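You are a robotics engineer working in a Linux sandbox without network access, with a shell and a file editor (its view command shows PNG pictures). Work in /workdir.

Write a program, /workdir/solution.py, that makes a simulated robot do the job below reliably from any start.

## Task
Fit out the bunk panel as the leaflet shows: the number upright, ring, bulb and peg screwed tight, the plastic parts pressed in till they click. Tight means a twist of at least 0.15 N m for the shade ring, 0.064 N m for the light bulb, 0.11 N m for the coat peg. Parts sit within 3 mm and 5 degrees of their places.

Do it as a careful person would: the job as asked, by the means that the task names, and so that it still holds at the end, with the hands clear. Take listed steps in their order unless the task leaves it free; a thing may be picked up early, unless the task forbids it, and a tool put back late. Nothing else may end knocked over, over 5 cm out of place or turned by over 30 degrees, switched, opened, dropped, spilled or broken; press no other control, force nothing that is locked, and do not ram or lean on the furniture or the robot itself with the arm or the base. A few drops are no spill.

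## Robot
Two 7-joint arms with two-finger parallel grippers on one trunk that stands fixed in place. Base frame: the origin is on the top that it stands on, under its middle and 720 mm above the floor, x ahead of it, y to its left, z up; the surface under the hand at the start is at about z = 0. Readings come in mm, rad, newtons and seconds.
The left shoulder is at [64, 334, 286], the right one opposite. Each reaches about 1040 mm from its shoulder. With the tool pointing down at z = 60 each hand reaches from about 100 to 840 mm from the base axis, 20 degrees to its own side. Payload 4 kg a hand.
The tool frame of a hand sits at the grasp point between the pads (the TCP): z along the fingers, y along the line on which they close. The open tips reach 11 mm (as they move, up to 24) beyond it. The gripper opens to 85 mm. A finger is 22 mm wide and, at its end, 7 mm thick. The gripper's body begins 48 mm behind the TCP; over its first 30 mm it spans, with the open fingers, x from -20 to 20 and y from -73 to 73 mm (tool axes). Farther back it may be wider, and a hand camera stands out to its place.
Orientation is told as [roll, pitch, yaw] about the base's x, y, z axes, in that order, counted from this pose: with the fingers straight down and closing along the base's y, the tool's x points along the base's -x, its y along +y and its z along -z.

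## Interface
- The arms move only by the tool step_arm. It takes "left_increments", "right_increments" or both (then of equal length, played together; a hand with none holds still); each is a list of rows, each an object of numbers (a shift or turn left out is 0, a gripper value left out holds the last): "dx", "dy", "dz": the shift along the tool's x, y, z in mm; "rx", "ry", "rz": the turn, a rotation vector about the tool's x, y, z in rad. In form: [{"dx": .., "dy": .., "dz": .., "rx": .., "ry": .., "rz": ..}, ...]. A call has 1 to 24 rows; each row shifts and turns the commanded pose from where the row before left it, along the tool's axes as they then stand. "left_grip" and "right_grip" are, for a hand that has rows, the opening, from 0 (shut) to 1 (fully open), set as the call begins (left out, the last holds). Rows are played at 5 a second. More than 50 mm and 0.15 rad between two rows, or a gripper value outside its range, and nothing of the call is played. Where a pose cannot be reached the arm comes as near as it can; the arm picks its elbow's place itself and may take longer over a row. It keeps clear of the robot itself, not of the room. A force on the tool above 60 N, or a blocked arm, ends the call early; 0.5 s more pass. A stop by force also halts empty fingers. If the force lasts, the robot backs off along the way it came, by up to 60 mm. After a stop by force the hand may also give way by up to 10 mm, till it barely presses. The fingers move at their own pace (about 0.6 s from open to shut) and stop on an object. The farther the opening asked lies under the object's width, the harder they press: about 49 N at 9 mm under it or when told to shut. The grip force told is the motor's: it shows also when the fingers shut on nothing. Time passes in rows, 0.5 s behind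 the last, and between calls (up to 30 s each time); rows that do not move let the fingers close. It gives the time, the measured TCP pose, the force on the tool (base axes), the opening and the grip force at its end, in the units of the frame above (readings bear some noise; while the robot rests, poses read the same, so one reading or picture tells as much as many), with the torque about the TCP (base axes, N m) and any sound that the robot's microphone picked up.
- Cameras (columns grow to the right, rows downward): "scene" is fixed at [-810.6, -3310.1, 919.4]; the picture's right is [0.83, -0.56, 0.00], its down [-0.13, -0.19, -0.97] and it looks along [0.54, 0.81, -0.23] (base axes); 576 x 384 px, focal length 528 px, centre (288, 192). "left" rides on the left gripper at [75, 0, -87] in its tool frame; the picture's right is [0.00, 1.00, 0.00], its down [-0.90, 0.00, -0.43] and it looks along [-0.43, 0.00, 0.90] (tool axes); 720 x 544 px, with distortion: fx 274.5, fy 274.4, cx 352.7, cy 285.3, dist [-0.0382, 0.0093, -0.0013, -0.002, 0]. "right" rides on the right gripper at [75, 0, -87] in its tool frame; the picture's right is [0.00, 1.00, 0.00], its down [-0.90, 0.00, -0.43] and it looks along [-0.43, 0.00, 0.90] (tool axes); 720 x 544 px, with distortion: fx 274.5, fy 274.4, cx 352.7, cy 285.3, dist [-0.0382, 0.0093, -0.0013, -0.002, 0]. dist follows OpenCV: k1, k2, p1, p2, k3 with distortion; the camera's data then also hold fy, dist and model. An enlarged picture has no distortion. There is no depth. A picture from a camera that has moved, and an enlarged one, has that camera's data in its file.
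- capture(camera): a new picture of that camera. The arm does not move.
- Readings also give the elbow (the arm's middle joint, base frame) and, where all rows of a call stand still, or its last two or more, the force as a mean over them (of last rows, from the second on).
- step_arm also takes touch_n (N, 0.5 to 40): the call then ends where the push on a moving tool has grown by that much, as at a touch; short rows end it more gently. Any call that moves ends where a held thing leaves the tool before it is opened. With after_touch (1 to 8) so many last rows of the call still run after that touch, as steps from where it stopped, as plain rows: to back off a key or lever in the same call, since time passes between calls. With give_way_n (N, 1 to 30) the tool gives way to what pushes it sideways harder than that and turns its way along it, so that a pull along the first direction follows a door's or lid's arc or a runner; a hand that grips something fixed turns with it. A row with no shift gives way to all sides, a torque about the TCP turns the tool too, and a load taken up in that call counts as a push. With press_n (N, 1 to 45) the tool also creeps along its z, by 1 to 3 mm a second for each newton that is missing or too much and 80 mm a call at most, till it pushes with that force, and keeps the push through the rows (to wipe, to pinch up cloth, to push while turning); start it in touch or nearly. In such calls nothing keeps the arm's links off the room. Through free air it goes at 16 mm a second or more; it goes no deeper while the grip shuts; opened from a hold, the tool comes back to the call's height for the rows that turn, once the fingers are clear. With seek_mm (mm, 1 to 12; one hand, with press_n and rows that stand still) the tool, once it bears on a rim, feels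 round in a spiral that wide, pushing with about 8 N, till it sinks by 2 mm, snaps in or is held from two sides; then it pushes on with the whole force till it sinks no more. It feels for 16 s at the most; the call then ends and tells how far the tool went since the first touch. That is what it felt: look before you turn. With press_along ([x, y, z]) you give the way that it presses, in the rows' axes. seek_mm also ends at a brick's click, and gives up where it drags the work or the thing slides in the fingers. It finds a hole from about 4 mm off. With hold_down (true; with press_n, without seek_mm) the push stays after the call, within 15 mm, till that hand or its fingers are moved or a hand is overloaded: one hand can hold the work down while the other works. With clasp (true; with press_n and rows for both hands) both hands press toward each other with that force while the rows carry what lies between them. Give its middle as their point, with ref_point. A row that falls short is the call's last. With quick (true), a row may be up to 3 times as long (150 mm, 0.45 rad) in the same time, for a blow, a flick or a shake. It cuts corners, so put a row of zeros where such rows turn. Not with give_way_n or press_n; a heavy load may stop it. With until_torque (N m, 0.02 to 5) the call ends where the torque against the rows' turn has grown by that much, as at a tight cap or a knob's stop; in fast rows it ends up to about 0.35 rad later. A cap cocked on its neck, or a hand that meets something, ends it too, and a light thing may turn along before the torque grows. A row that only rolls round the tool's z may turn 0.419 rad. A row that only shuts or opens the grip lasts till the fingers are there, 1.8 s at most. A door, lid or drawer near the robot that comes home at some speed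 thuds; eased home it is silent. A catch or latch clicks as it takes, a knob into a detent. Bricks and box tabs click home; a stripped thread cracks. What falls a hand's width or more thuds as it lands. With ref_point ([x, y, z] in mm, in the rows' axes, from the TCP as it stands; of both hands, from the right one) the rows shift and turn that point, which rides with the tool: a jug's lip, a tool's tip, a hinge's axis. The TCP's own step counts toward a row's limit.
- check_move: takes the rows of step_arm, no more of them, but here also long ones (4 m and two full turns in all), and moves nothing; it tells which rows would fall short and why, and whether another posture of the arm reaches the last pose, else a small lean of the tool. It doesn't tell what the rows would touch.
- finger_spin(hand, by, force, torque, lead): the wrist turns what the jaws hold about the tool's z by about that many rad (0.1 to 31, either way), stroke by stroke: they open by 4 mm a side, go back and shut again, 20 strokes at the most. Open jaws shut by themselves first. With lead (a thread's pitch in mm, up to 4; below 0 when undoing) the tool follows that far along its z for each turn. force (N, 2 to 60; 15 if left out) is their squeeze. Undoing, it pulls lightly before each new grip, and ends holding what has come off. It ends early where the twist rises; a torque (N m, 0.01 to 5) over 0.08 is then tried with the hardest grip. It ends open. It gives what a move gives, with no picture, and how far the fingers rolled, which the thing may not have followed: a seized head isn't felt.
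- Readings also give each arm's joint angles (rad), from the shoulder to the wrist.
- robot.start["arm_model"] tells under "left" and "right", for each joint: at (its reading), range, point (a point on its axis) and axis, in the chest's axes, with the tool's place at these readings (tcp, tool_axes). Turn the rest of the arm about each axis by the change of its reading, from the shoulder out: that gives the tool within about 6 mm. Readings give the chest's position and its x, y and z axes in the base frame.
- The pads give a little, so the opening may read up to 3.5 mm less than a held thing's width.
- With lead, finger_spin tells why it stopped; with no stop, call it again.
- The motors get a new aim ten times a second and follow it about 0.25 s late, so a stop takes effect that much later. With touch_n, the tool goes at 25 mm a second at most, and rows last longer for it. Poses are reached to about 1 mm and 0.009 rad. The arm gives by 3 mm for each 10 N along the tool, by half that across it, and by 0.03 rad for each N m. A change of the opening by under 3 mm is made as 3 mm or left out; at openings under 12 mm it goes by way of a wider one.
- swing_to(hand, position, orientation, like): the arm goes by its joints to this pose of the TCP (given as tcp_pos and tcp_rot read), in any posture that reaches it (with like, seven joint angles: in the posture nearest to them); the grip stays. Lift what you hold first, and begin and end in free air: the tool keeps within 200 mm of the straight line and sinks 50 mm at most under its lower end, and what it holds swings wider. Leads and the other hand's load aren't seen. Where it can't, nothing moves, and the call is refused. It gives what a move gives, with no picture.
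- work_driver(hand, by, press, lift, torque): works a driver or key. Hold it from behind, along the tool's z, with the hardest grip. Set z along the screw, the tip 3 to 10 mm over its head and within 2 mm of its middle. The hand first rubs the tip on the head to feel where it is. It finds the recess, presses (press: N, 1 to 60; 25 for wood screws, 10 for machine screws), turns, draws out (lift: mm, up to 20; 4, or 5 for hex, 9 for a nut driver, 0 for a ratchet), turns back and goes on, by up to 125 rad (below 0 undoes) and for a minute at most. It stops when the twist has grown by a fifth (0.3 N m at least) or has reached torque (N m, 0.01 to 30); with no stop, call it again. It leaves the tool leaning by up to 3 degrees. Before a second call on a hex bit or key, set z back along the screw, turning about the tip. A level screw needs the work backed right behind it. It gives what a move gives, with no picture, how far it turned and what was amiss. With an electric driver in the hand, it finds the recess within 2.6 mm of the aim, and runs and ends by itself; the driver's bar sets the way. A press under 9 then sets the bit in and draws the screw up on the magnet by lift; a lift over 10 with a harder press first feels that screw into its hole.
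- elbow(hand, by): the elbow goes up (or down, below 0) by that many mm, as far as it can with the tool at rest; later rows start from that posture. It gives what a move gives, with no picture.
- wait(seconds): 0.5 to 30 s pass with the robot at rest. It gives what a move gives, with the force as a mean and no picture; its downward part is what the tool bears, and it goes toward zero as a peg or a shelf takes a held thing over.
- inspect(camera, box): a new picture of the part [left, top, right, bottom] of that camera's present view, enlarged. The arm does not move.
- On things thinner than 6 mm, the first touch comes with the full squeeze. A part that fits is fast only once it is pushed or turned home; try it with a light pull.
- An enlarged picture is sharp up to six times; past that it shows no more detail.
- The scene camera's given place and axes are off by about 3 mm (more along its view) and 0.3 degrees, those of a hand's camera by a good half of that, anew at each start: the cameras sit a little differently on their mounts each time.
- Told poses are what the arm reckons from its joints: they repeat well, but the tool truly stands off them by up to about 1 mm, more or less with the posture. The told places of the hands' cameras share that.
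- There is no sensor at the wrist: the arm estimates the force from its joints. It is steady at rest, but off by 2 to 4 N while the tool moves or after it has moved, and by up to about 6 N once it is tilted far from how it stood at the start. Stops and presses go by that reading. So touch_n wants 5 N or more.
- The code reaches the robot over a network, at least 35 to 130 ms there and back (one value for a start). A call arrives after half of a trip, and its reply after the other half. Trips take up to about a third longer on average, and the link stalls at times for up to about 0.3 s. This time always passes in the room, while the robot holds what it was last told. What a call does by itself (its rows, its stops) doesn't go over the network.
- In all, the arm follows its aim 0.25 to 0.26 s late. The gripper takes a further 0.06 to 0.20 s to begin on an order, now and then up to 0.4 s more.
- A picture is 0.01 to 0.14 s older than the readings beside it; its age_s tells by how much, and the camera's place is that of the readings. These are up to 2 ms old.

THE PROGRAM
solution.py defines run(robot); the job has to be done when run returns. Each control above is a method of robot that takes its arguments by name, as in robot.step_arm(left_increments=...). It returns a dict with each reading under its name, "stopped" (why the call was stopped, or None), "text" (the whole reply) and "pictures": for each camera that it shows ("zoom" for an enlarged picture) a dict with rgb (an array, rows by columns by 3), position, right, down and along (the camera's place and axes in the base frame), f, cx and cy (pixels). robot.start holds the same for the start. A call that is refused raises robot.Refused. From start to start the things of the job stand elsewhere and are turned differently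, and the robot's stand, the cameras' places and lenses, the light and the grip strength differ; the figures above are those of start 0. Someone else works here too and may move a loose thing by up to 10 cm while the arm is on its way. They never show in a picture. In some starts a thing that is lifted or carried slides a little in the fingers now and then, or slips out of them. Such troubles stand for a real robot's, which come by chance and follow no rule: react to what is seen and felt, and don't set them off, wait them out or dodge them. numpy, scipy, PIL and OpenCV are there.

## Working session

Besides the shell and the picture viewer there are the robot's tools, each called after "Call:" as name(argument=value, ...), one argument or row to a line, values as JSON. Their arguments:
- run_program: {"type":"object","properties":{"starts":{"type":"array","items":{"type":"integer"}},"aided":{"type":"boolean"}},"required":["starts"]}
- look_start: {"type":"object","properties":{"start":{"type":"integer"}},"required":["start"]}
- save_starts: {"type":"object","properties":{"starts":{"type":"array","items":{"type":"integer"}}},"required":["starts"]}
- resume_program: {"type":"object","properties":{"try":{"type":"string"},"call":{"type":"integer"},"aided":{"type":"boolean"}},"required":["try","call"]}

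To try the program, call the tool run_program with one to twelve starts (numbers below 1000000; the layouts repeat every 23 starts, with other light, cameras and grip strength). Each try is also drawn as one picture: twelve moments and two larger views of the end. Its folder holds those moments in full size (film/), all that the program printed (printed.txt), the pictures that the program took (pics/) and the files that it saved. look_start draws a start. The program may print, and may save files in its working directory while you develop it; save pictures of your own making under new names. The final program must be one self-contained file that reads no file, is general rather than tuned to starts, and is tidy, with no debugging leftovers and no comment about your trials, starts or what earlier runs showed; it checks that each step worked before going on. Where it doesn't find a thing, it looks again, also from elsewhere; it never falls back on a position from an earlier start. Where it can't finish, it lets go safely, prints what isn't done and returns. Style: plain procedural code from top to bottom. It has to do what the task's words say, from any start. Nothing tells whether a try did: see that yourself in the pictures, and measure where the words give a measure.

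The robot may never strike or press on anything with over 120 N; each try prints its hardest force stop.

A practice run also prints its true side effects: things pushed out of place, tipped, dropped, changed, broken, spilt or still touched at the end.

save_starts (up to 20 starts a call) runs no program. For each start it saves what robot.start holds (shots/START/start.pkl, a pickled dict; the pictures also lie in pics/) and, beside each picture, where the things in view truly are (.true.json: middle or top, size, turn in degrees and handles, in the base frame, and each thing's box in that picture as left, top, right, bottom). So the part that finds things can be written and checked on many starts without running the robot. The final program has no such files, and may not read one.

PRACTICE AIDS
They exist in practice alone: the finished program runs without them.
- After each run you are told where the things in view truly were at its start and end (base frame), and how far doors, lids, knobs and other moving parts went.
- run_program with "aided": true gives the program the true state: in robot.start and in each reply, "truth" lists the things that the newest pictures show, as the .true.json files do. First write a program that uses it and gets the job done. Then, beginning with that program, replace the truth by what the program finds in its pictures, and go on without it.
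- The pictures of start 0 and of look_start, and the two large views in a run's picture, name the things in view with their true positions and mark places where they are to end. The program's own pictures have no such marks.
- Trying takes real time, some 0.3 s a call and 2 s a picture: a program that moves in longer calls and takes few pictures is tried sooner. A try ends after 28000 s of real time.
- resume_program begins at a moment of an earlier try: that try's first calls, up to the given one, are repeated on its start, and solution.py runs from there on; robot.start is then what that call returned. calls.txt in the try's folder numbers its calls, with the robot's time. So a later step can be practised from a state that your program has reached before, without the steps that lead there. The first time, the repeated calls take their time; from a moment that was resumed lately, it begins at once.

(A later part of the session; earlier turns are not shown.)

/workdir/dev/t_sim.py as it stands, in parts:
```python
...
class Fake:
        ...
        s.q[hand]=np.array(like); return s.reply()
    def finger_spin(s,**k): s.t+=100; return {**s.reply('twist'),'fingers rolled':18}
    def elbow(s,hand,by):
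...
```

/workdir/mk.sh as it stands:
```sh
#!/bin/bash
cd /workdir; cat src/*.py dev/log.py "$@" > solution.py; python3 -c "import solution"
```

```bash
cd /workdir && cat runs/02[38]*/log.txt | grep -a "^\[[0-9 ]*\] *finger_spin" | sed -E "s/.*'torque': ([0-9.]+).*gap [0-9.]+ [0-9.]+ (.*)\{'fingers.*/\1 \2/" | cut -c1-150 | sort | uniq -c; sed -i "s/s.reply('twist')/s.reply('the twist at the wrist rose to the torque asked for')/" dev/t_sim.py; OMP_NUM_THREADS=1 timeout 550 python3 dev/t_sim.py 0 1 5 2>&1 | tail -20
```

```text
     22 0.1   
      1 0.1  the grip shut on nothing 
     22 0.1  the twist at the wrist rose to the torque asked for 
     20 0.17   
     20 0.17  the twist at the wrist rose to the torque asked for 
     22 0.25   
     22 0.25  the twist at the wrist rose to the torque asked for 
      1 [121 256]     finger_spin l 0 {'by': 20.0, 'force': 20.0, 'torque': 0.25, 'lead': 2.0} -> [317.3, 158.2, 93.4] F [0.4, 1.3, 0.3] M [-0.22, 0.08, 0.09]
      1 [122 258]     finger_spin l 0 {'by': 20.0, 'force': 20.0, 'torque': 0.25, 'lead': 2.0} -> [317.3, 158.2, 93.4] F [0.4, 1.2, 0.2] M [-0.23, 0.12, 0.09]
      1 [123 260]     finger_spin l 0 {'by': 20.0, 'force': 20.0, 'torque': 0.25, 'lead': 2.0} -> [317.3, 158.2, 93.4] F [0.4, 1.2, 0.2] M [-0.22, 0.12, 0.06]
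      1 [124 262]     finger_spin l 0 {'by': 20.0, 'force': 20.0, 'torque': 0.25, 'lead': 2.0} -> [317.3, 158.2, 93.4] F [0.3, 1.2, 0.2] M [-0.26, 0.08, 0.07]
      1 [125 264]     finger_spin l 0 {'by': -6.0, 'force': 40.0, 'lead': -2.0} -> [317.3, 158.2, 93.4] F [0.4, 1.2, 0.2] M [-0.21, 0.1, 0.07] gap 0.0 40.5  t
      1 [141 358]     finger_spin r 0 {'by': 20.0, 'force': 20.0, 'torque': 0.25, 'lead': 2.0} -> [360.0, 9.6, 72.5] F [1.4, -0.6, 0.9] M [0.15, 0.18, -0.08] 
      1 [142 384]     finger_spin r 0 {'by': 20.0, 'force': 20.0, 'torque': 0.25, 'lead': 2.0} -> [359.0, 8.9, 72.1] F [-1.1, 0.2, -0.6] M [0.16, -0.14, -0.22
      1 [191 529]     finger_spin r 0 {'by': 20.0, 'force': 20.0, 'torque': 0.1, 'lead': 2.8} -> [359.6, 8.8, 96.4] F [1.3, -1.3, 0.1] M [0.29, 0.14, -0.15] g
      1 [192 556]     finger_spin r 0 {'by': 20.0, 'force': 20.0, 'torque': 0.1, 'lead': 2.8} -> [359.9, 8.8, 96.2] F [0.1, -0.3, 0.7] M [0.17, 0.03, -0.05] g
      1 [204 517]     finger_spin r 0 {'by': 20.0, 'force': 20.0, 'torque': 0.1, 'lead': 2.8} -> [342.8, 208.2, 83.2] F [1.0, -0.7, 0.7] M [0.01, 0.26, 0.05] 
      1 [205 519]     finger_spin r 0 {'by': 20.0, 'force': 20.0, 'torque': 0.1, 'lead': 2.8} -> [342.8, 208.2, 83.2] F [1.0, -0.8, 0.7] M [0.04, 0.25, 0.04] 
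      1 [206 521]     finger_spin r 0 {'by': 20.0, 'force': 20.0, 'torque': 0.1, 'lead': 2.8} -> [342.8, 208.2, 83.2] F [1.2, -0.8, 1.0] M [0.05, 0.28, 0.05] 
      1 [207 524]     finger_spin r 0 {'by': -9.142, 'force': 40.0, 'lead': -2.8} -> [342.8, 208.2, 83.2] F [1.2, -0.6, 0.9] M [0.0, 0.27, 0.05] gap 0.0 43.1 
      1 [518 1185]     finger_spin l 0 {'by': 20.0, 'force': 20.0, 'torque': 0.17, 'lead': 1.0} -> [232.9, -84.5, 73.8] F [-0.3, -0.7, -0.5] M [-0.01, -0.17, 
      1 [519 1237]     finger_spin l 0 {'by': 20.0, 'force': 20.0, 'torque': 0.17, 'lead': 1.0} -> [232.7, -85.5, 74.4] F [0.4, -0.5, 1.0] M [0.1, 0.03, -0.05
      1 [549 1262]     finger_spin l 0 {'by': 20.0, 'force': 20.0, 'torque': 0.17, 'lead': 1.0} -> [191.9, 60.7, 73.5] F [0.1, 1.8, 0.5] M [-0.19, 0.06, 0.07]
      1 [550 1314]     finger_spin l 0 {'by': 20.0, 'force': 20.0, 'torque': 0.17, 'lead': 1.0} -> [192.1, 61.6, 72.9] F [1.5, 0.0, 1.3] M [-0.06, 0.26, 0.09]
      1 [601 1411]     finger_spin l 0 {'by': 20.0, 'force': 20.0, 'torque': 0.17, 'lead': 1.0} -> [252.7, -27.3, 72.4] F [0.0, -1.4, 1.5] M [0.12, -0.07, -0.
      1 [602 1464]     finger_spin l 0 {'by': 20.0, 'force': 20.0, 'torque': 0.17, 'lead': 1.0} -> [252.9, -27.4, 71.3] F [-0.3, 1.3, 0.3] M [-0.37, -0.11, -0
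0 cpu 25 sim 1065 high 97 takes 23 {} {} All parts are fitted.
1 cpu 32 sim 1210 high 99 takes 25 {'rrt18': 4} {} All parts are fitted.
5 cpu 33 sim 1184 high 132 takes 24 {'rrt18': 2} {} All parts are fitted.
```

```bash
cd /workdir && ./mk.sh && rm -rf /tmp/src_c && cp -r src /tmp/src_c && wc -l solution.py && df -h /workdir | tail -1
```

```text
2279 solution.py
/dev/vda        252G  5.7G   76G   7% /
```

Call:
run_program(
  starts=[82,83,84,85,86,87,88,89,90,91,92,93],
)

```text
start 82: the program ran to its end; ended at 1399 s after 608 calls; force stops 0; side effects: none; picture: runs/033_start82/film.png
truly, at the start (base frame, mm): bunk panel middle [317.0, -202.0, 18.0], turned -91.0 degrees; lamp shade middle [225.0, -422.0, 7.0], turned -150.0 degrees; shelf bracket middle [210.0, 189.0, 40.0], turned -121.0 degrees; shelf bracket middle [170.0, 120.0, 40.0], turned -121.0 degrees; phone ledge middle [252.0, 83.0, 38.0], turned -121.0 degrees; lamp holder middle [406.0, -501.0, 24.0], turned 44.0 degrees; shade ring middle [341.0, 300.0, 11.0], turned 80.0 degrees; light bulb middle [394.0, -412.0, 42.0], turned -104.0 degrees; module frame middle [104.0, -447.0, 9.0], turned -164.0 degrees; touch switch module middle [489.0, -562.0, 12.0], turned 5.0 degrees; wide port module middle [95.0, -228.0, 12.0], turned -98.0 degrees; slim port module middle [22.0, -533.0, 12.0], turned 156.0 degrees; cover plate middle [399.0, -689.0, 6.0], turned -171.0 degrees; bed number tile middle [212.0, -677.0, 12.0], turned 176.0 degrees; coat peg middle [412.0, 190.0, 14.0], turned -38.0 degrees; leaflet middle [559.0, -171.0, 133.0], turned -97.0 degrees
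truly, at the end (base frame, mm): bunk panel middle [315.0, -202.0, 18.0], turned -91.0 degrees; lamp shade middle [362.0, -105.0, 39.0], turned -136.0 degrees; shelf bracket middle [264.0, -116.0, 45.0], turned -91.0 degrees; shelf bracket middle [262.0, -286.0, 45.0], turned -91.0 degrees; phone ledge middle [279.0, -201.0, 58.0], turned -91.0 degrees; lamp holder middle [362.0, -105.0, 34.0], turned 89.0 degrees; shade ring middle [362.0, -105.0, 45.0], turned 44.0 degrees; light bulb middle [362.0, -105.0, 76.0], turned -39.0 degrees; module frame middle [363.0, -275.0, 19.0], turned -91.0 degrees; touch switch module middle [363.0, -246.0, 29.0], turned -91.0 degrees; wide port module middle [363.0, -275.0, 29.0], turned 90.0 degrees; slim port module middle [362.0, -304.0, 29.0], turned -90.0 degrees; cover plate middle [363.0, -275.0, 33.0], turned -90.0 degrees; bed number tile middle [366.0, -175.0, 24.0], turned -90.0 degrees; coat peg middle [237.0, -202.0, 44.0], turned 63.0 degrees; bulb stand middle [393.0, -412.0, 11.0], turned -104.0 degrees
Trying again: the right arm did not get through (stopped in row 8 (right hand): the held thing left the tool; the commanded pose is now the measured one).
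All parts are fitted.

start 83: the program ran to its end; ended at 1405 s after 627 calls; force stops 0; side effects: none; picture: runs/033_start83/film.png
truly, at the start (base frame, mm): bunk panel middle [289.0, 0.0, 18.0], turned -89.0 degrees; lamp shade middle [465.0, -494.0, 7.0], turned 81.0 degrees; shelf bracket middle [188.0, 410.0, 40.0], turned -95.0 degrees; shelf bracket middle [181.0, 330.0, 40.0], turned -95.0 degrees; phone ledge middle [272.0, 332.0, 38.0], turned -95.0 degrees; lamp holder middle [510.0, -262.0, 24.0], turned 85.0 degrees; shade ring middle [356.0, 489.0, 11.0], turned -76.0 degrees; light bulb middle [320.0, -270.0, 18.0], turned 86.0 degrees; module frame middle [199.0, -399.0, 9.0], turned 179.0 degrees; touch switch module middle [333.0, -416.0, 12.0], turned -117.0 degrees; slim port module middle [128.0, -114.0, 12.0], turned 64.0 degrees; cover plate middle [184.0, -287.0, 6.0], turned -109.0 degrees; bed number tile middle [379.0, -517.0, 12.0], turned -122.0 degrees; coat peg middle [205.0, 524.0, 14.0], turned -6.0 degrees; leaflet middle [570.0, 88.0, 133.0], turned -91.0 degrees; bulb stand middle [375.0, -207.0, 11.0], turned -90.0 degrees
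truly, at the end (base frame, mm): bunk panel middle [289.0, 0.0, 18.0], turned -89.0 degrees; lamp shade middle [333.0, 98.0, 39.0], turned 158.0 degrees; shelf bracket middle [235.0, 84.0, 45.0], turned -89.0 degrees; shelf bracket middle [238.0, -86.0, 45.0], turned -89.0 degrees; phone ledge middle [253.0, -1.0, 58.0], turned -89.0 degrees; lamp holder middle [333.0, 99.0, 34.0], turned 91.0 degrees; shade ring middle [333.0, 99.0, 45.0], turned -152.0 degrees; light bulb middle [333.0, 99.0, 76.0], turned 104.0 degrees; touch switch module middle [337.0, -42.0, 29.0], turned -89.0 degrees; wide port module middle [338.0, -71.0, 29.0], turned -89.0 degrees; slim port module middle [338.0, -100.0, 29.0], turned 91.0 degrees; cover plate middle [338.0, -71.0, 33.0], turned 91.0 degrees; bed number tile middle [338.0, 29.0, 24.0], turned -89.0 degrees; coat peg middle [211.0, -1.0, 44.0], turned 22.0 degrees; slotted block middle [222.0, 337.0, 9.0], turned -95.0 degrees
Trying again: no way to take the frame.
Trying again: no way to take the frame.
All parts are fitted.

start 84: the program ran to its end; ended at 1438 s after 627 calls; force stops 1, the hardest at 60 N; side effects: none; picture: runs/033_start84/film.png
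truly, at the start (base frame, mm): bunk panel middle [311.0, -87.0, 18.0], turned -92.0 degrees; lamp shade middle [465.0, -436.0, 7.0], turned 156.0 degrees; shelf bracket middle [217.0, 276.0, 40.0], turned -92.0 degrees; shelf bracket middle [214.0, 196.0, 40.0], turned -92.0 degrees; phone ledge middle [305.0, 203.0, 38.0], turned -92.0 degrees; lamp holder middle [163.0, -569.0, 24.0], turned 108.0 degrees; light bulb middle [86.0, -428.0, 18.0], turned 42.0 degrees; module frame middle [213.0, -333.0, 9.0], turned -87.0 degrees; cover plate middle [326.0, -551.0, 6.0], turned 146.0 degrees; bed number tile middle [479.0, -332.0, 12.0], turned 52.0 degrees; coat peg middle [467.0, 231.0, 14.0], turned 38.0 degrees; leaflet middle [602.0, -74.0, 133.0], turned -95.0 degrees; bulb stand middle [375.0, -307.0, 11.0], turned -90.0 degrees; wiring chart middle [923.0, -500.0, 133.0], turned 90.0 degrees
truly, at the end (base frame, mm): bunk panel middle [309.0, -87.0, 18.0], turned -92.0 degrees; lamp shade middle [359.0, 9.0, 39.0], turned -103.0 degrees; shelf bracket middle [260.0, 0.0, 45.0], turned -92.0 degrees; shelf bracket middle [254.0, -170.0, 45.0], turned -92.0 degrees; phone ledge middle [273.0, -86.0, 58.0], turned -92.0 degrees; lamp holder middle [359.0, 10.0, 34.0], turned -92.0 degrees; shade ring middle [359.0, 10.0, 45.0], turned -129.0 degrees; light bulb middle [359.0, 10.0, 76.0], turned -13.0 degrees; touch switch module middle [356.0, -131.0, 29.0], turned -92.0 degrees; wide port module middle [355.0, -160.0, 29.0], turned 88.0 degrees; slim port module middle [354.0, -189.0, 29.0], turned -92.0 degrees; cover plate middle [355.0, -160.0, 33.0], turned -92.0 degrees; bed number tile middle [360.0, -61.0, 24.0], turned -92.0 degrees; coat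 peg middle [232.0, -84.0, 44.0], turned -145.0 degrees; bulb stand middle [371.0, -308.0, 11.0], turned -90.0 degrees
Trying again: the right bracket does not sit in its place.
All parts are fitted.

start 85: the program ran to its end; ended at 1634 s after 708 calls; force stops 0; side effects: none; picture: runs/033_start85/film.png
truly, at the start (base frame, mm): bunk panel middle [271.0, 62.0, 18.0], turned -90.0 degrees; lamp shade middle [416.0, -385.0, 7.0], turned -164.0 degrees; shelf bracket middle [214.0, 457.0, 40.0], turned -105.0 degrees; shelf bracket middle [194.0, 379.0, 40.0], turned -105.0 degrees; phone ledge middle [283.0, 366.0, 38.0], turned -105.0 degrees; lamp holder middle [399.0, -151.0, 24.0], turned -82.0 degrees; shade ring middle [436.0, 443.0, 11.0], turned 14.0 degrees; light bulb middle [330.0, -405.0, 18.0], turned 30.0 degrees; module frame middle [186.0, -189.0, 9.0], turned -91.0 degrees; touch switch module middle [62.0, -94.0, 12.0], turned 54.0 degrees; wide port module middle [6.0, -213.0, 12.0], turned 56.0 degrees; slim port module middle [108.0, -206.0, 12.0], turned -46.0 degrees; cover plate middle [199.0, -413.0, 6.0], turned 113.0 degrees; bed number tile middle [459.0, -223.0, 12.0], turned -31.0 degrees; coat peg middle [437.0, 543.0, 14.0], turned 105.0 degrees; leaflet middle [522.0, 104.0, 133.0], turned -92.0 degrees
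truly, at the end (base frame, mm): bunk panel middle [270.0, 62.0, 18.0], turned -90.0 degrees; lamp shade middle [316.0, 159.0, 39.0], turned -105.0 degrees; shelf bracket middle [219.0, 147.0, 45.0], turned -90.0 degrees; shelf bracket middle [218.0, -23.0, 45.0], turned -90.0 degrees; phone ledge middle [235.0, 61.0, 58.0], turned -90.0 degrees; lamp holder middle [316.0, 160.0, 34.0], turned -90.0 degrees; shade ring middle [316.0, 160.0, 45.0], turned -34.0 degrees; light bulb middle [316.0, 160.0, 76.0], turned -44.0 degrees; touch switch module middle [318.0, 19.0, 29.0], turned -90.0 degrees; wide port module middle [318.0, -10.0, 29.0], turned -89.0 degrees; slim port module middle [318.0, -39.0, 29.0], turned -90.0 degrees; cover plate middle [318.0, -10.0, 33.0], turned -90.0 degrees; bed number tile middle [320.0, 90.0, 24.0], turned -90.0 degrees; coat peg middle [192.0, 62.0, 44.0], turned 20.0 degrees; slotted block middle [235.0, 379.0, 9.0], turned -105.0 degrees
All parts are fitted.

start 86: the program ran to its end; ended at 1494 s after 642 calls; force stops 0; side effects: none; picture: runs/033_start86/film.png
truly, at the start (base frame, mm): bunk panel middle [224.0, 72.0, 18.0], turned 8.0 degrees; lamp shade middle [434.0, -311.0, 7.0], turned -60.0 degrees; shelf bracket middle [189.0, 468.0, 40.0], turned -95.0 degrees; shelf bracket middle [181.0, 389.0, 40.0], turned -95.0 degrees; phone ledge middle [272.0, 390.0, 38.0], turned -95.0 degrees; lamp holder middle [329.0, -180.0, 24.0], turned 116.0 degrees; shade ring middle [437.0, 483.0, 11.0], turned 79.0 degrees; light bulb middle [446.0, -140.0, 18.0], turned 81.0 degrees; module frame middle [222.0, -136.0, 9.0], turned -89.0 degrees; touch switch module middle [119.0, -103.0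, 12.0], turned 173.0 degrees; wide port module middle [154.0, -173.0, 12.0], turned -71.0 degrees; slim port module middle [294.0, -108.0, 12.0], turned 11.0 degrees; cover plate middle [188.0, -325.0, 6.0], turned 168.0 degrees; bed number tile middle [322.0, -308.0, 12.0], turned 149.0 degrees; coat peg middle [351.0, 319.0, 14.0], turned 59.0 degrees; leaflet middle [582.0, 110.0, 133.0], turned -92.0 degrees
truly, at the end (base frame, mm): bunk panel middle [223.0, 72.0, 18.0], turned 8.0 degrees; lamp shade middle [120.0, 103.0, 39.0], turned 13.0 degrees; shelf bracket middle [146.0, 8.0, 45.0], turned 8.0 degrees; shelf bracket middle [315.0, 32.0, 45.0], turned 8.0 degrees; phone ledge middle [229.0, 35.0, 58.0], turned 8.0 degrees; lamp holder middle [120.0, 104.0, 34.0], turned -172.0 degrees; shade ring middle [120.0, 104.0, 45.0], turned 127.0 degrees; light bulb middle [120.0, 104.0, 76.0], turned 21.0 degrees; touch switch module middle [259.0, 125.0, 29.0], turned -172.0 degrees; wide port module middle [288.0, 129.0, 29.0], turned 8.0 degrees; slim port module middle [316.0, 133.0, 29.0], turned -172.0 degrees; cover plate middle [288.0, 129.0, 33.0], turned -172.0 degrees; bed number tile middle [188.0, 117.0, 24.0], turned 8.0 degrees; coat peg middle [234.0, -6.0, 44.0], turned -160.0 degrees; slotted block middle [222.0, 395.0, 9.0], turned -95.0 degrees
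All parts are fitted.

start 87: the program ran to its end; ended at 1450 s after 630 calls; force stops 1, the hardest at 60 N; side effects: none; picture: runs/033_start87/film.png
truly, at the start (base frame, mm): bunk panel middle [312.0, 216.0, 18.0], turned -90.0 degrees; lamp shade middle [586.0, -71.0, 7.0], turned -166.0 degrees; shelf bracket middle [309.0, 597.0, 40.0], turned -99.0 degrees; shelf bracket middle [296.0, 518.0, 40.0], turned -99.0 degrees; phone ledge middle [386.0, 513.0, 38.0], turned -99.0 degrees; lamp holder middle [378.0, -131.0, 24.0], turned -134.0 degrees; shade ring middle [207.0, 594.0, 11.0], turned -162.0 degrees; light bulb middle [303.0, -25.0, 25.0], turned 3.0 degrees; module frame middle [254.0, -146.0, 9.0], turned 9.0 degrees; touch switch module middle [464.0, -269.0, 12.0], turned 152.0 degrees; wide port module middle [167.0, 131.0, 12.0], turned -41.0 degrees; slim port module middle [396.0, -205.0, 12.0], turned 178.0 degrees; cover plate middle [132.0, -122.0, 6.0], turned 105.0 degrees; bed number tile middle [340.0, -299.0, 12.0], turned -123.0 degrees; bulb stand middle [255.0, -13.0, 11.0], turned -110.0 degrees; leaflet middle [574.0, 277.0, 133.0], turned -81.0 degrees
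truly, at the end (base frame, mm): bunk panel middle [307.0, 220.0, 18.0], turned -92.0 degrees; lamp shade middle [356.0, 317.0, 39.0], turned -133.0 degrees; shelf bracket middle [258.0, 308.0, 45.0], turned -92.0 degrees; shelf bracket middle [252.0, 138.0, 45.0], turned -92.0 degrees; phone ledge middle [271.0, 222.0, 58.0], turned -92.0 degrees; lamp holder middle [357.0, 317.0, 34.0], turned -92.0 degrees; shade ring middle [357.0, 317.0, 45.0], turned 126.0 degrees; light bulb middle [357.0, 317.0, 76.0], turned 59.0 degrees; module frame middle [353.0, 147.0, 19.0], turned -92.0 degrees; touch switch module middle [354.0, 176.0, 29.0], turned 88.0 degrees; wide port module middle [353.0, 147.0, 29.0], turned -92.0 degrees; slim port module middle [352.0, 118.0, 29.0], turned -92.0 degrees; cover plate middle [353.0, 147.0, 33.0], turned 88.0 degrees; bed number tile middle [358.0, 247.0, 24.0], turned -92.0 degrees; coat peg middle [229.0, 223.0, 44.0], turned -81.0 degrees; slotted block middle [336.0, 522.0, 9.0], turned -99.0 degrees
All parts are fitted.

start 88: the program ran to its end; ended at 1489 s after 660 calls; force stops 0; side effects: none; picture: runs/033_start88/film.png
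truly, at the start (base frame, mm): bunk panel middle [298.0, 105.0, 18.0], turned -89.0 degrees; lamp shade middle [310.0, -353.0, 7.0], turned -4.0 degrees; shelf bracket middle [234.0, 483.0, 40.0], turned -91.0 degrees; shelf bracket middle [233.0, 403.0, 40.0], turned -91.0 degrees; phone ledge middle [323.0, 412.0, 38.0], turned -91.0 degrees; lamp holder middle [400.0, -198.0, 24.0], turned -89.0 degrees; shade ring middle [432.0, 371.0, 11.0], turned -159.0 degrees; light bulb middle [441.0, -99.0, 17.0], turned 38.0 degrees; module frame middle [67.0, -170.0, 9.0], turned 48.0 degrees; touch switch module middle [551.0, -305.0, 12.0], turned 104.0 degrees; wide port module middle [124.0, 78.0, 12.0], turned 8.0 degrees; slim port module middle [470.0, -227.0, 12.0], turned 7.0 degrees; cover plate middle [293.0, -211.0, 6.0], turned -1.0 degrees; bed number tile middle [286.0, -120.0, 12.0], turned -129.0 degrees; coat peg middle [194.0, 597.0, 14.0], turned 11.0 degrees; bulb stand middle [381.0, -115.0, 11.0], turned -76.0 degrees
truly, at the end (base frame, mm): bunk panel middle [297.0, 105.0, 18.0], turned -89.0 degrees; lamp shade middle [341.0, 204.0, 39.0], turned 20.0 degrees; shelf bracket middle [244.0, 190.0, 45.0], turned -89.0 degrees; shelf bracket middle [246.0, 20.0, 45.0], turned -89.0 degrees; phone ledge middle [261.0, 105.0, 58.0], turned -89.0 degrees; lamp holder middle [342.0, 204.0, 34.0], turned 1.0 degrees; shade ring middle [342.0, 204.0, 45.0], turned 154.0 degrees; light bulb middle [342.0, 204.0, 76.0], turned -167.0 degrees; module frame middle [346.0, 34.0, 19.0], turned -89.0 degrees; touch switch module middle [346.0, 63.0, 29.0], turned 91.0 degrees; wide port module middle [346.0, 34.0, 29.0], turned 91.0 degrees; slim port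 module middle [347.0, 5.0, 29.0], turned -89.0 degrees; cover plate middle [346.0, 34.0, 33.0], turned 91.0 degrees; bed number tile middle [347.0, 134.0, 24.0], turned -89.0 degrees; coat peg middle [219.0, 104.0, 44.0], turned 5.0 degrees; slotted block middle [273.0, 412.0, 9.0], turned -91.0 degrees
All parts are fitted.

start 89: the program ran to its end; ended at 1469 s after 661 calls; force stops 0; side effects: none; picture: runs/033_start89/film.png
truly, at the start (base frame, mm): bunk panel middle [259.0, 48.0, 18.0], turned -4.0 degrees; lamp shade middle [62.0, -158.0, 7.0], turned 49.0 degrees; shelf bracket middle [248.0, 369.0, 40.0], turned -88.0 degrees; shelf bracket middle [251.0, 289.0, 40.0], turned -88.0 degrees; phone ledge middle [341.0, 303.0, 38.0], turned -88.0 degrees; lamp holder middle [494.0, -274.0, 24.0], turned 20.0 degrees; shade ring middle [407.0, 444.0, 11.0], turned -8.0 degrees; light bulb middle [392.0, -111.0, 18.0], turned 86.0 degrees; module frame middle [239.0, -163.0, 9.0], turned -23.0 degrees; wide port module middle [404.0, -294.0, 12.0], turned 165.0 degrees; slim port module middle [425.0, -414.0, 12.0], turned -8.0 degrees; cover plate middle [296.0, -319.0, 6.0], turned 100.0 degrees; bed number tile middle [232.0, -489.0, 12.0], turned -172.0 degrees; coat peg middle [427.0, 281.0, 14.0], turned -61.0 degrees; leaflet middle [576.0, 25.0, 133.0], turned -91.0 degrees; bulb stand middle [375.0, -207.0, 11.0], turned -90.0 degrees
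truly, at the end (base frame, mm): bunk panel middle [260.0, 51.0, 18.0], turned -5.0 degrees; lamp shade middle [166.0, 105.0, 39.0], turned -116.0 degrees; shelf bracket middle [171.0, 7.0, 45.0], turned -5.0 degrees; shelf bracket middle [340.0, -8.0, 45.0], turned -5.0 degrees; phone ledge middle [257.0, 16.0, 58.0], turned -5.0 degrees; lamp holder middle [166.0, 106.0, 34.0], turned 86.0 degrees; shade ring middle [166.0, 106.0, 45.0], turned -98.0 degrees; light bulb middle [166.0, 106.0, 76.0], turned 117.0 degrees; module frame middle [336.0, 93.0, 19.0], turned -5.0 degrees; touch switch module middle [307.0, 95.0, 29.0], turned -5.0 degrees; wide port module middle [336.0, 93.0, 29.0], turned -5.0 degrees; slim port module middle [365.0, 90.0, 29.0], turned -5.0 degrees; cover plate middle [336.0, 93.0, 33.0], turned 175.0 degrees; bed number tile middle [236.0, 103.0, 24.0], turned -5.0 degrees; coat peg middle [253.0, -27.0, 44.0], turned -167.0 degrees; slotted block middle [291.0, 301.0, 9.0], turned -87.0 degrees
All parts are fitted.

start 90: the program ran to its end; ended at 1445 s after 620 calls; force stops 2, the hardest at 60 N; side effects: none; picture: runs/033_start90/film.png
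truly, at the start (base frame, mm): bunk panel middle [303.0, 105.0, 18.0], turned -92.0 degrees; lamp shade middle [336.0, -181.0, 7.0], turned -9.0 degrees; shelf bracket middle [191.0, 483.0, 40.0], turned -98.0 degrees; shelf bracket middle [180.0, 404.0, 40.0], turned -98.0 degrees; phone ledge middle [271.0, 401.0, 38.0], turned -98.0 degrees; lamp holder middle [485.0, -197.0, 24.0], turned -164.0 degrees; light bulb middle [420.0, -101.0, 17.0], turned -57.0 degrees; module frame middle [223.0, -182.0, 9.0], turned -89.0 degrees; touch switch module middle [123.0, 71.0, 12.0], turned 57.0 degrees; wide port module middle [144.0, -23.0, 12.0], turned -51.0 degrees; slim port module middle [39.0, -103.0, 12.0], turned 82.0 degrees; cover plate middle [200.0, -357.0, 6.0], turned -30.0 degrees; bed number tile middle [383.0, -269.0, 12.0], turned -163.0 degrees; coat peg middle [303.0, 605.0, 14.0], turned 132.0 degrees; leaflet middle [570.0, 162.0, 133.0], turned -86.0 degrees; bulb stand middle [375.0, -107.0, 11.0], turned -90.0 degrees
truly, at the end (base frame, mm): bunk panel middle [303.0, 106.0, 18.0], turned -92.0 degrees; lamp shade middle [351.0, 202.0, 39.0], turned 44.0 degrees; shelf bracket middle [253.0, 192.0, 45.0], turned -92.0 degrees; shelf bracket middle [248.0, 21.0, 45.0], turned -92.0 degrees; phone ledge middle [267.0, 106.0, 58.0], turned -92.0 degrees; lamp holder middle [352.0, 202.0, 34.0], turned -92.0 degrees; shade ring middle [352.0, 202.0, 45.0], turned -45.0 degrees; light bulb middle [352.0, 202.0, 76.0], turned 110.0 degrees; module frame middle [348.0, 32.0, 19.0], turned -92.0 degrees; touch switch module middle [349.0, 61.0, 29.0], turned 88.0 degrees; wide port module middle [348.0, 32.0, 29.0], turned 88.0 degrees; slim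 port module middle [348.0, 3.0, 29.0], turned 88.0 degrees; cover plate middle [348.0, 32.0, 33.0], turned 88.0 degrees; bed number tile middle [353.0, 132.0, 24.0], turned -91.0 degrees; coat peg middle [225.0, 108.0, 44.0], turned 34.0 degrees; slotted block middle [221.0, 408.0, 9.0], turned -98.0 degrees
Trying again: the fingers missed the orange module.
Trying again: the left arm did not get through (stopped in row 8 (left hand): the held thing left the tool; the commanded pose is now the measured one).
Trying again: the right arm did not get through (stopped in row 5 (right hand): the held thing left the tool; the commanded pose is now the measured one).
All parts are fitted.

start 91: the program ran to its end; ended at 1335 s after 583 calls; force stops 0; side effects: none; picture: runs/033_start91/film.png
truly, at the start (base frame, mm): bunk panel middle [295.0, 100.0, 18.0], turned -90.0 degrees; lamp shade middle [351.0, -218.0, 7.0], turned -176.0 degrees; shelf bracket middle [256.0, 459.0, 40.0], turned -90.0 degrees; shelf bracket middle [255.0, 379.0, 40.0], turned -90.0 degrees; phone ledge middle [345.0, 389.0, 38.0], turned -90.0 degrees; lamp holder middle [423.0, -132.0, 24.0], turned -95.0 degrees; shade ring middle [483.0, 339.0, 11.0], turned -49.0 degrees; light bulb middle [348.0, -113.0, 42.0], turned -55.0 degrees; module frame middle [106.0, -108.0, 9.0], turned -167.0 degrees; touch switch module middle [377.0, -323.0, 12.0], turned 172.0 degrees; wide port module middle [422.0, -251.0, 12.0], turned 62.0 degrees; slim port module middle [109.0, 107.0, 12.0], turned 101.0 degrees; cover plate middle [236.0, -294.0, 6.0], turned 10.0 degrees; bed number tile middle [496.0, -255.0, 12.0], turned 126.0 degrees; leaflet middle [593.0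, 39.0, 133.0], turned -87.0 degrees; bulb stand middle [348.0, -113.0, 11.0], turned -55.0 degrees
truly, at the end (base frame, mm): bunk panel middle [295.0, 100.0, 18.0], turned -91.0 degrees; lamp shade middle [342.0, 198.0, 39.0], turned -148.0 degrees; shelf bracket middle [244.0, 185.0, 45.0], turned -91.0 degrees; shelf bracket middle [242.0, 15.0, 45.0], turned -91.0 degrees; phone ledge middle [259.0, 100.0, 58.0], turned -91.0 degrees; lamp holder middle [342.0, 198.0, 34.0], turned -91.0 degrees; shade ring middle [342.0, 198.0, 45.0], turned -90.0 degrees; light bulb middle [342.0, 198.0, 76.0], turned -37.0 degrees; module frame middle [342.0, 28.0, 19.0], turned -91.0 degrees; touch switch module middle [342.0, 57.0, 29.0], turned 89.0 degrees; wide port module middle [342.0, 28.0, 29.0], turned -91.0 degrees; slim port module middle [342.0, -1.0, 29.0], turned 89.0 degrees; cover plate middle [342.0, 28.0, 33.0], turned 90.0 degrees; bed number tile middle [345.0, 128.0, 24.0], turned -91.0 degrees; coat peg middle [217.0, 101.0, 44.0], turned -161.0 degrees; slotted block middle [295.0, 389.0, 9.0], turned -90.0 degrees
All parts are fitted.

start 92: the program ran to its end; ended at 1580 s after 731 calls; force stops 1, the hardest at 60 N; side effects: none; picture: runs/033_start92/film.png
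truly, at the start (base frame, mm): bunk panel middle [343.0, -208.0, 18.0], turned -92.0 degrees; lamp shade middle [547.0, -603.0, 7.0], turned 98.0 degrees; shelf bracket middle [131.0, 159.0, 40.0], turned -71.0 degrees; shelf bracket middle [157.0, 83.0, 40.0], turned -71.0 degrees; phone ledge middle [239.0, 122.0, 38.0], turned -71.0 degrees; lamp holder middle [499.0, -502.0, 24.0], turned -171.0 degrees; shade ring middle [298.0, 297.0, 11.0], turned -37.0 degrees; light bulb middle [55.0, -154.0, 18.0], turned -164.0 degrees; module frame middle [296.0, -553.0, 9.0], turned -3.0 degrees; touch switch module middle [329.0, -698.0, 12.0], turned -82.0 degrees; wide port module middle [406.0, -664.0, 12.0], turned -69.0 degrees; slim port module middle [159.0, -398.0, 12.0], turned -115.0 degrees; cover plate middle [131.0, -550.0, 6.0], turned 103.0 degrees; bed number tile middle [301.0, -415.0, 12.0], turned -104.0 degrees; coat peg middle [447.0, 141.0, 14.0], turned -174.0 degrees; bulb stand middle [375.0, -407.0, 11.0], turned -90.0 degrees
truly, at the end (base frame, mm): bunk panel middle [341.0, -206.0, 18.0], turned -92.0 degrees; lamp shade middle [390.0, -110.0, 39.0], turned 147.0 degrees; shelf bracket middle [292.0, -120.0, 45.0], turned -92.0 degrees; shelf bracket middle [286.0, -289.0, 45.0], turned -92.0 degrees; phone ledge middle [305.0, -205.0, 58.0], turned -92.0 degrees; lamp holder middle [391.0, -110.0, 34.0], turned -92.0 degrees; shade ring middle [391.0, -110.0, 45.0], turned -84.0 degrees; light bulb middle [391.0, -110.0, 76.0], turned 59.0 degrees; module frame middle [386.0, -280.0, 19.0], turned -92.0 degrees; touch switch module middle [387.0, -251.0, 29.0], turned -93.0 degrees; wide port module middle [386.0, -280.0, 29.0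], turned -92.0 degrees; slim port module middle [385.0, -309.0, 29.0], turned -92.0 degrees; cover plate middle [386.0, -280.0, 33.0], turned -92.0 degrees; bed number tile middle [392.0, -180.0, 24.0], turned -92.0 degrees; coat peg middle [263.0, -204.0, 44.0], turned -154.0 degrees; bulb stand middle [375.0, -409.0, 11.0], turned -90.0 degrees
Trying again: the right arm did not get through (stopped in row 12 (right hand): the held thing left the tool; the commanded pose is now the measured one).
Trying again: the left arm did not get through (stopped in row 4 (left hand): the held thing left the tool; the commanded pose is now the measured one).
Trying again: the frame slipped out.
Trying again: the right arm did not get through (stopped in row 14 (right hand): the held thing left the tool; the commanded pose is now the measured one).
All parts are fitted.

start 93: the program ran to its end; ended at 1567 s after 697 calls; force stops 2, the hardest at 60 N; side effects: none; picture: runs/033_start93/film.png
truly, at the start (base frame, mm): bunk panel middle [300.0, 202.0, 18.0], turned 96.0 degrees; lamp shade middle [552.0, -42.0, 7.0], turned 161.0 degrees; shelf bracket middle [221.0, 570.0, 40.0], turned -86.0 degrees; shelf bracket middle [227.0, 490.0, 40.0], turned -86.0 degrees; phone ledge middle [316.0, 506.0, 38.0], turned -86.0 degrees; lamp holder middle [300.0, -40.0, 24.0], turned -69.0 degrees; shade ring middle [105.0, 687.0, 11.0], turned 125.0 degrees; light bulb middle [225.0, -170.0, 18.0], turned -95.0 degrees; module frame middle [123.0, -62.0, 9.0], turned -151.0 degrees; touch switch module middle [399.0, -220.0, 12.0], turned 41.0 degrees; wide port module middle [295.0, -115.0, 12.0], turned 73.0 degrees; slim port module middle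 [145.0, 56.0, 12.0], turned 88.0 degrees; cover plate middle [75.0, -195.0, 6.0], turned -12.0 degrees; bed number tile middle [322.0, -297.0, 12.0], turned 59.0 degrees; coat peg middle [417.0, 398.0, 14.0], turned -117.0 degrees; bulb stand middle [375.0, -7.0, 11.0], turned -90.0 degrees
truly, at the end (base frame, mm): bunk panel middle [300.0, 201.0, 18.0], turned 96.0 degrees; lamp shade middle [264.0, 98.0, 39.0], turned -165.0 degrees; shelf bracket middle [361.0, 121.0, 45.0], turned 96.0 degrees; shelf bracket middle [343.0, 290.0, 45.0], turned 96.0 degrees; phone ledge middle [336.0, 204.0, 58.0], turned 96.0 degrees; lamp holder middle [264.0, 99.0, 34.0], turned -84.0 degrees; shade ring middle [264.0, 99.0, 45.0], turned -21.0 degrees; light bulb middle [264.0, 99.0, 76.0], turned -96.0 degrees; touch switch module middle [248.0, 239.0, 29.0], turned 96.0 degrees; wide port module middle [245.0, 268.0, 29.0], turned 96.0 degrees; slim port module middle [243.0, 296.0, 29.0], turned 96.0 degrees; cover plate middle [245.0, 268.0, 33.0], turned -84.0 degrees; bed number tile middle [253.0, 168.0, 24.0], turned 96.0 degrees; coat peg middle [378.0, 208.0, 44.0], turned 46.0 degrees; slotted block middle [266.0, 503.0, 9.0], turned -86.0 degrees
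Trying again: the fingers missed the cover.
All parts are fitted.
```

```bash
cd /workdir && ls runs/033_start83 | head -30 && python3 dev/lg.py 033_start83 | cut -c1-220 | grep -n -i "frame\|drag\|Trying" | head -40
```

```text
calls.txt
film
film.png
job_039_holder.pkl
job_064_shade.pkl
job_088_ring.pkl
job_112_bulb.pkl
job_131_bulb.pkl
job_151_frame.pkl
job_161_frame.pkl
job_161_match_frame.pkl
job_179_frame.pkl
job_179_match_frame.pkl
job_193_frame.pkl
job_211_orange_module.pkl
job_234_orange_module.pkl
job_274_blue_module.pkl
job_296_blue_module.pkl
job_321_blue_module.pkl
job_346_black_module.pkl
job_366_black_module.pkl
job_383_black_module.pkl
job_409_cover.pkl
job_424_cover.pkl
job_451_peg.pkl
job_467_peg.pkl
job_489_peg.pkl
job_514_tile.pkl
job_541_left_bracket.pkl
job_557_left_bracket.pkl
61:151 487s ===== frame
62:151  plan_staging frame None
63:151  approach TROUBLE no way to take the frame
64:151  PRINT Trying again: no way to take the frame.
65:161  best_match frame [155,158,161] table 0.16 (198.7 -410.3 0.9 | 0.1 -0.2 -1.3) space 0.35 (198.9 -399.5 0.8 | -0.4 0.2 178.7) => 0.30
66:161  find_again frame(198.9 -399.5 0.8 | -0.4 0.2 178.7)
67:161 507s ===== frame
68:161  plan_staging frame None
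70:170  approach TROUBLE no way to take the frame
71:170  PRINT Trying again: no way to take the frame.
72:179  best_match frame [173,176,179] table 0.36 (198.7 -457 1.2 | 0 0.2 177.8) space 0.36 (198.8 -456.9 1.3 | -0.3 0.3 177.8) => 0.36
73:179  find_again frame(198.7 -457 1.2 | 0 0.2 177.8)
74:179 542s ===== frame
75:179  plan_staging frame right cost 3.3 open 20 lean 30/30 base None from (198.7 -457 1.2 | 0 0.2 177.8) to (460 -360 0 | 0 0 180)
76:182  seen_again frame True a0.80 (198.5 -455.9 0.5 | 0.2 0.2 177.5)
77:182  approach frame right cost 3.3 open 20 lean 30/30 base None from (198.5 -455.9 0.5 | 0.2 0.2 177.5) to (460 -360 0 | 0 0 180)
79:189  held frame a0.77 (-0.3 1.3 -0.1 | -0.5 0 0.2)
80:193 575s ===== frame
81:195  seen_again frame True a0.85 (460 -361.3 -0.1 | 0.2 0.2 179.7)
82:195  approach frame right cost 2.9 open 20 lean 0/0 base panel from (460 -361.3 -0.1 | 0.2 0.2 179.7) to (338 -71 9.1 | -0.1 0.3 -89.1)
84:203  held frame a0.89 (0 0.9 -0.5 | -0.4 0.5 0.2)
90:211  seated frame 0.87 (-0.1 0.5 1.5 | 0.4 0.3 -0.1)
```

View /workdir/runs/033_start84/film.png

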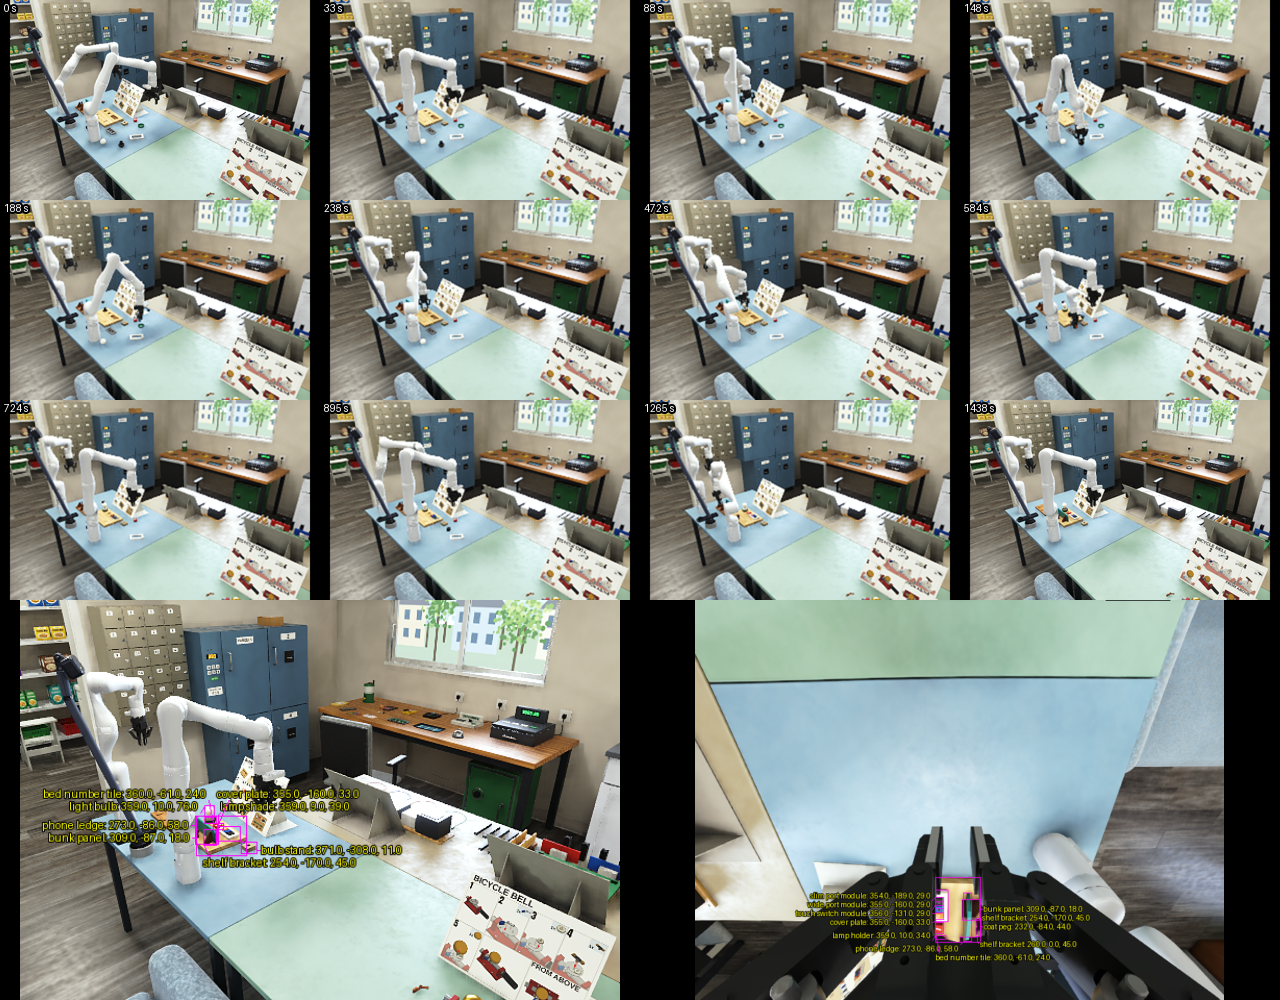

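```bash
cd /workdir && python3 dev/lg.py 033_start84 | cut -c1-220 | sed -n '/===== right bracket/,$p' | head -40; for s in 84 87 90 92 93; do echo == $s; grep -a "^\[" runs/033_start$s/log.txt | grep -a "stopped in row.*force\|over 60\|above 60" | grep -av "stops so far.*XXXX" | cut -c1-330 | head -3; done
```

```text
543 1287s ===== right bracket
545  seen_again right bracket True a0.84 (211.4 196.5 4 | -0.1 0.1 -91.7)
545  approach right bracket right cost 3.3 open 25 lean 0/0 base panel from (211.4 196.5 4 | -0.1 0.1 -91.7) to (252.6 -169.7 9.2 | 0.1 -0.1 -91.9)
549  low_way 16 poses z 110 103 92 84 84 104 129 108
552  held right bracket a0.78 (1.9 0 1.5 | -0.1 3.5 0)
553  base panel a0.72 change (-0.1 -0.4 0.1 | -0.1 0.1 -0.1)
553  base panel a0.77 change (-0.2 0 0.1 | 0 0.1 -0.1)
555   r 9 {touch_n: 7} F [0.2,0.5,2.1] gap 9.2 48.8 part(84.9 -54.7 26.4 | -0.6 0.1 0) @3 touch {stops so far: 1,the hardest at 60 N}
557   r 6 {press_n: 10,seek_mm: 4} F [0,0.7,0.2] gap 9.2 49.1 part(84.7 -49.6 21 | 0.3 0.1 0) @6 it sank and bears again,or is held from two sides {the right tool went since the first touch: [3.8,-0.3,-5.3],stops so far:
570  base panel a0.74 change (0.1 -0.1 0 | 0 0 0.1)
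570  base panel a0.83 change (0 -0.1 0.2 | 0.1 0 -0.1)
570  seated right bracket 0.86 (-0.1 0 5.4 | -2.9 0.1 0.1)
570  seat_part TROUBLE the right bracket does not sit in its place
570  PRINT Trying again: the right bracket does not sit in its place.
576  best_match right bracket [572,574,576] table 0.00 None space 0.41 (251.5 -169.1 16.8 | -5.2 0 -92) => 0.35 cpu 6.3
576  find_again right bracket(251.5 -169.1 16.8 | -5.2 0 -92) cpu 6.8
576 1344s ===== right bracket
582  seen_again right bracket True a0.90 (251.7 -168.8 15.2 | -5.1 0.1 -92)
582  approach right bracket left cost 2.4 open 25 lean 5/0 base panel from (251.7 -168.8 15.2 | -5.1 0.1 -92) to (251.7 -169.3 9.4 | 0 0.1 -92.1)
588  held right bracket a0.90 (0.1 0.2 0.4 | -0.7 0.7 -0.5)
589  base panel a0.68 change (-0.3 0.9 -0.4 | 0 -0.1 0.1)
589  base panel a0.88 change (-0.1 -0.2 0 | 0 0 0)
598  base panel a0.72 change (0.3 0.3 -0.1 | 0 0 0)
598  base panel a0.73 change (-0.1 0.1 0 | 0 0 -0.1)
598  seated right bracket 0.90 (0.1 -0.2 -1.1 | 0.7 -0.1 -0.6)
598 1383s ===== ledge
605  seen_again ledge True a0.90 (304.4 203.8 4.1 | 0.1 0 -91.7)
605  approach ledge right cost 3 open 25 lean 0/0 base panel from (304.4 203.8 4.1 | 0.1 0 -91.7) to (273.9 -84.8 23.9 | 0.1 0 -92.1)
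609  low_way 13 poses z 114 114 114 114 114 110 87 111 126 151 166 170 170
612  held ledge a0.92 (1.1 0.1 0.4 | -0.1 0.6 0.1)
613  base panel a0.79 change (-0.1 -0.7 0.4 | -0.1 -0.2 0.1)
613  base panel a0.79 change (0 0 0 | 0 0 0)
616   r 24 {touch_n: 7} F [0,3.1,0.9] gap 8.8 49.2 part(0 -36.1 46 | 0.4 -0.1 -0.2) @17 touch {stops so far: 1,the hardest at 60 N}
625  base panel a0.79 change (0.4 -0.2 0 | 0 0.2 0.1)
625  base panel a0.77 change (-0.1 0.1 0.1 | 0 0 0)
625  seated ledge 0.88 (0.2 -0.1 0.2 | 0.3 0.1 -0.1)
627  PRINT All parts are fitted.
== 84
[272 699]     step_arm r 6 {'press_n': 45, 'give_way_n': 3} -> [355.6, -132.4, 68.1] F [0.2, -0.1, 1.6] M [-0.06, 0.14, -0.08] gap 0.0 31.6  stopped in row 2 (right hand): the force on the tool passed its limit at 60 N (the readings are from {'heard': 'snap', 'stops so far': '1, the hardest at 60 N'}
== 87
[445 1043]     step_arm r 6 {'press_n': 45, 'give_way_n': 3} -> [351.5, 117.3, 67.9] F [-0.3, -0.7, 2.9] M [-0.32, 0.31, 0.02] gap 0.0 30.1  stopped in row 3 (right hand): the force on the tool passed its limit at 60 N (the readings are from {'heard': 'snap', 'stops so far': '1, the hardest at 60 N'}
== 90
[324 802]     step_arm l 6 {'press_n': 45, 'give_way_n': 3} -> [349.1, 31.7, 68.4] F [-1.0, 0.1, 1.8] M [0.01, 0.04, 0.33] gap 0.0 34.9  stopped in row 2 (left hand): the force on the tool passed its limit at 60 N (the readings are from  {'heard': 'snap', 'stops so far': '1, the hardest at 60 N'}
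[408 953]     step_arm l 6 {'press_n': 45, 'give_way_n': 3} -> [347.8, 3.5, 67.9] F [-1.0, 0.0, 1.5] M [0.01, 0.05, 0.47] gap 0.0 35.3  stopped in row 2 (left hand): the force on the tool passed its limit at 60 N (the readings are from  {'heard': 'snap', 'stops so far': '2, the hardest at 60 N'}
== 92
[499 1085]     step_arm r 6 {'press_n': 45, 'give_way_n': 3} -> [384.3, -308.5, 68.1] F [-1.6, -0.8, 1.1] M [0.19, -0.18, 0.09] gap 0.0 34.0  stopped in row 3 (right hand): the force on the tool passed its limit at 60 N (the readings are from {'heard': 'snap', 'stops so far': '1, the hardest at 60 N'}
== 93
[354 850]     step_arm r 6 {'press_n': 45, 'give_way_n': 3} -> [245.2, 265.7, 67.5] F [0.3, -0.5, 1.2] M [0.14, -0.08, -0.09] gap 0.0 33.5  stopped in row 3 (right hand): the force on the tool passed its limit at 60 N (the readings are from {'heard': 'snap', 'stops so far': '1, the hardest at 60 N'}
[433 988]     step_arm r 6 {'press_n': 45, 'give_way_n': 3} -> [241.2, 295.3, 67.5] F [0.3, 1.0, 1.1] M [-0.02, -0.04, 0.06] gap 0.0 33.2  stopped in row 3 (right hand): the force on the tool passed its limit at 60 N (the readings are from {'heard': 'snap', 'stops so far': '2, the hardest at 60 N'}
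```

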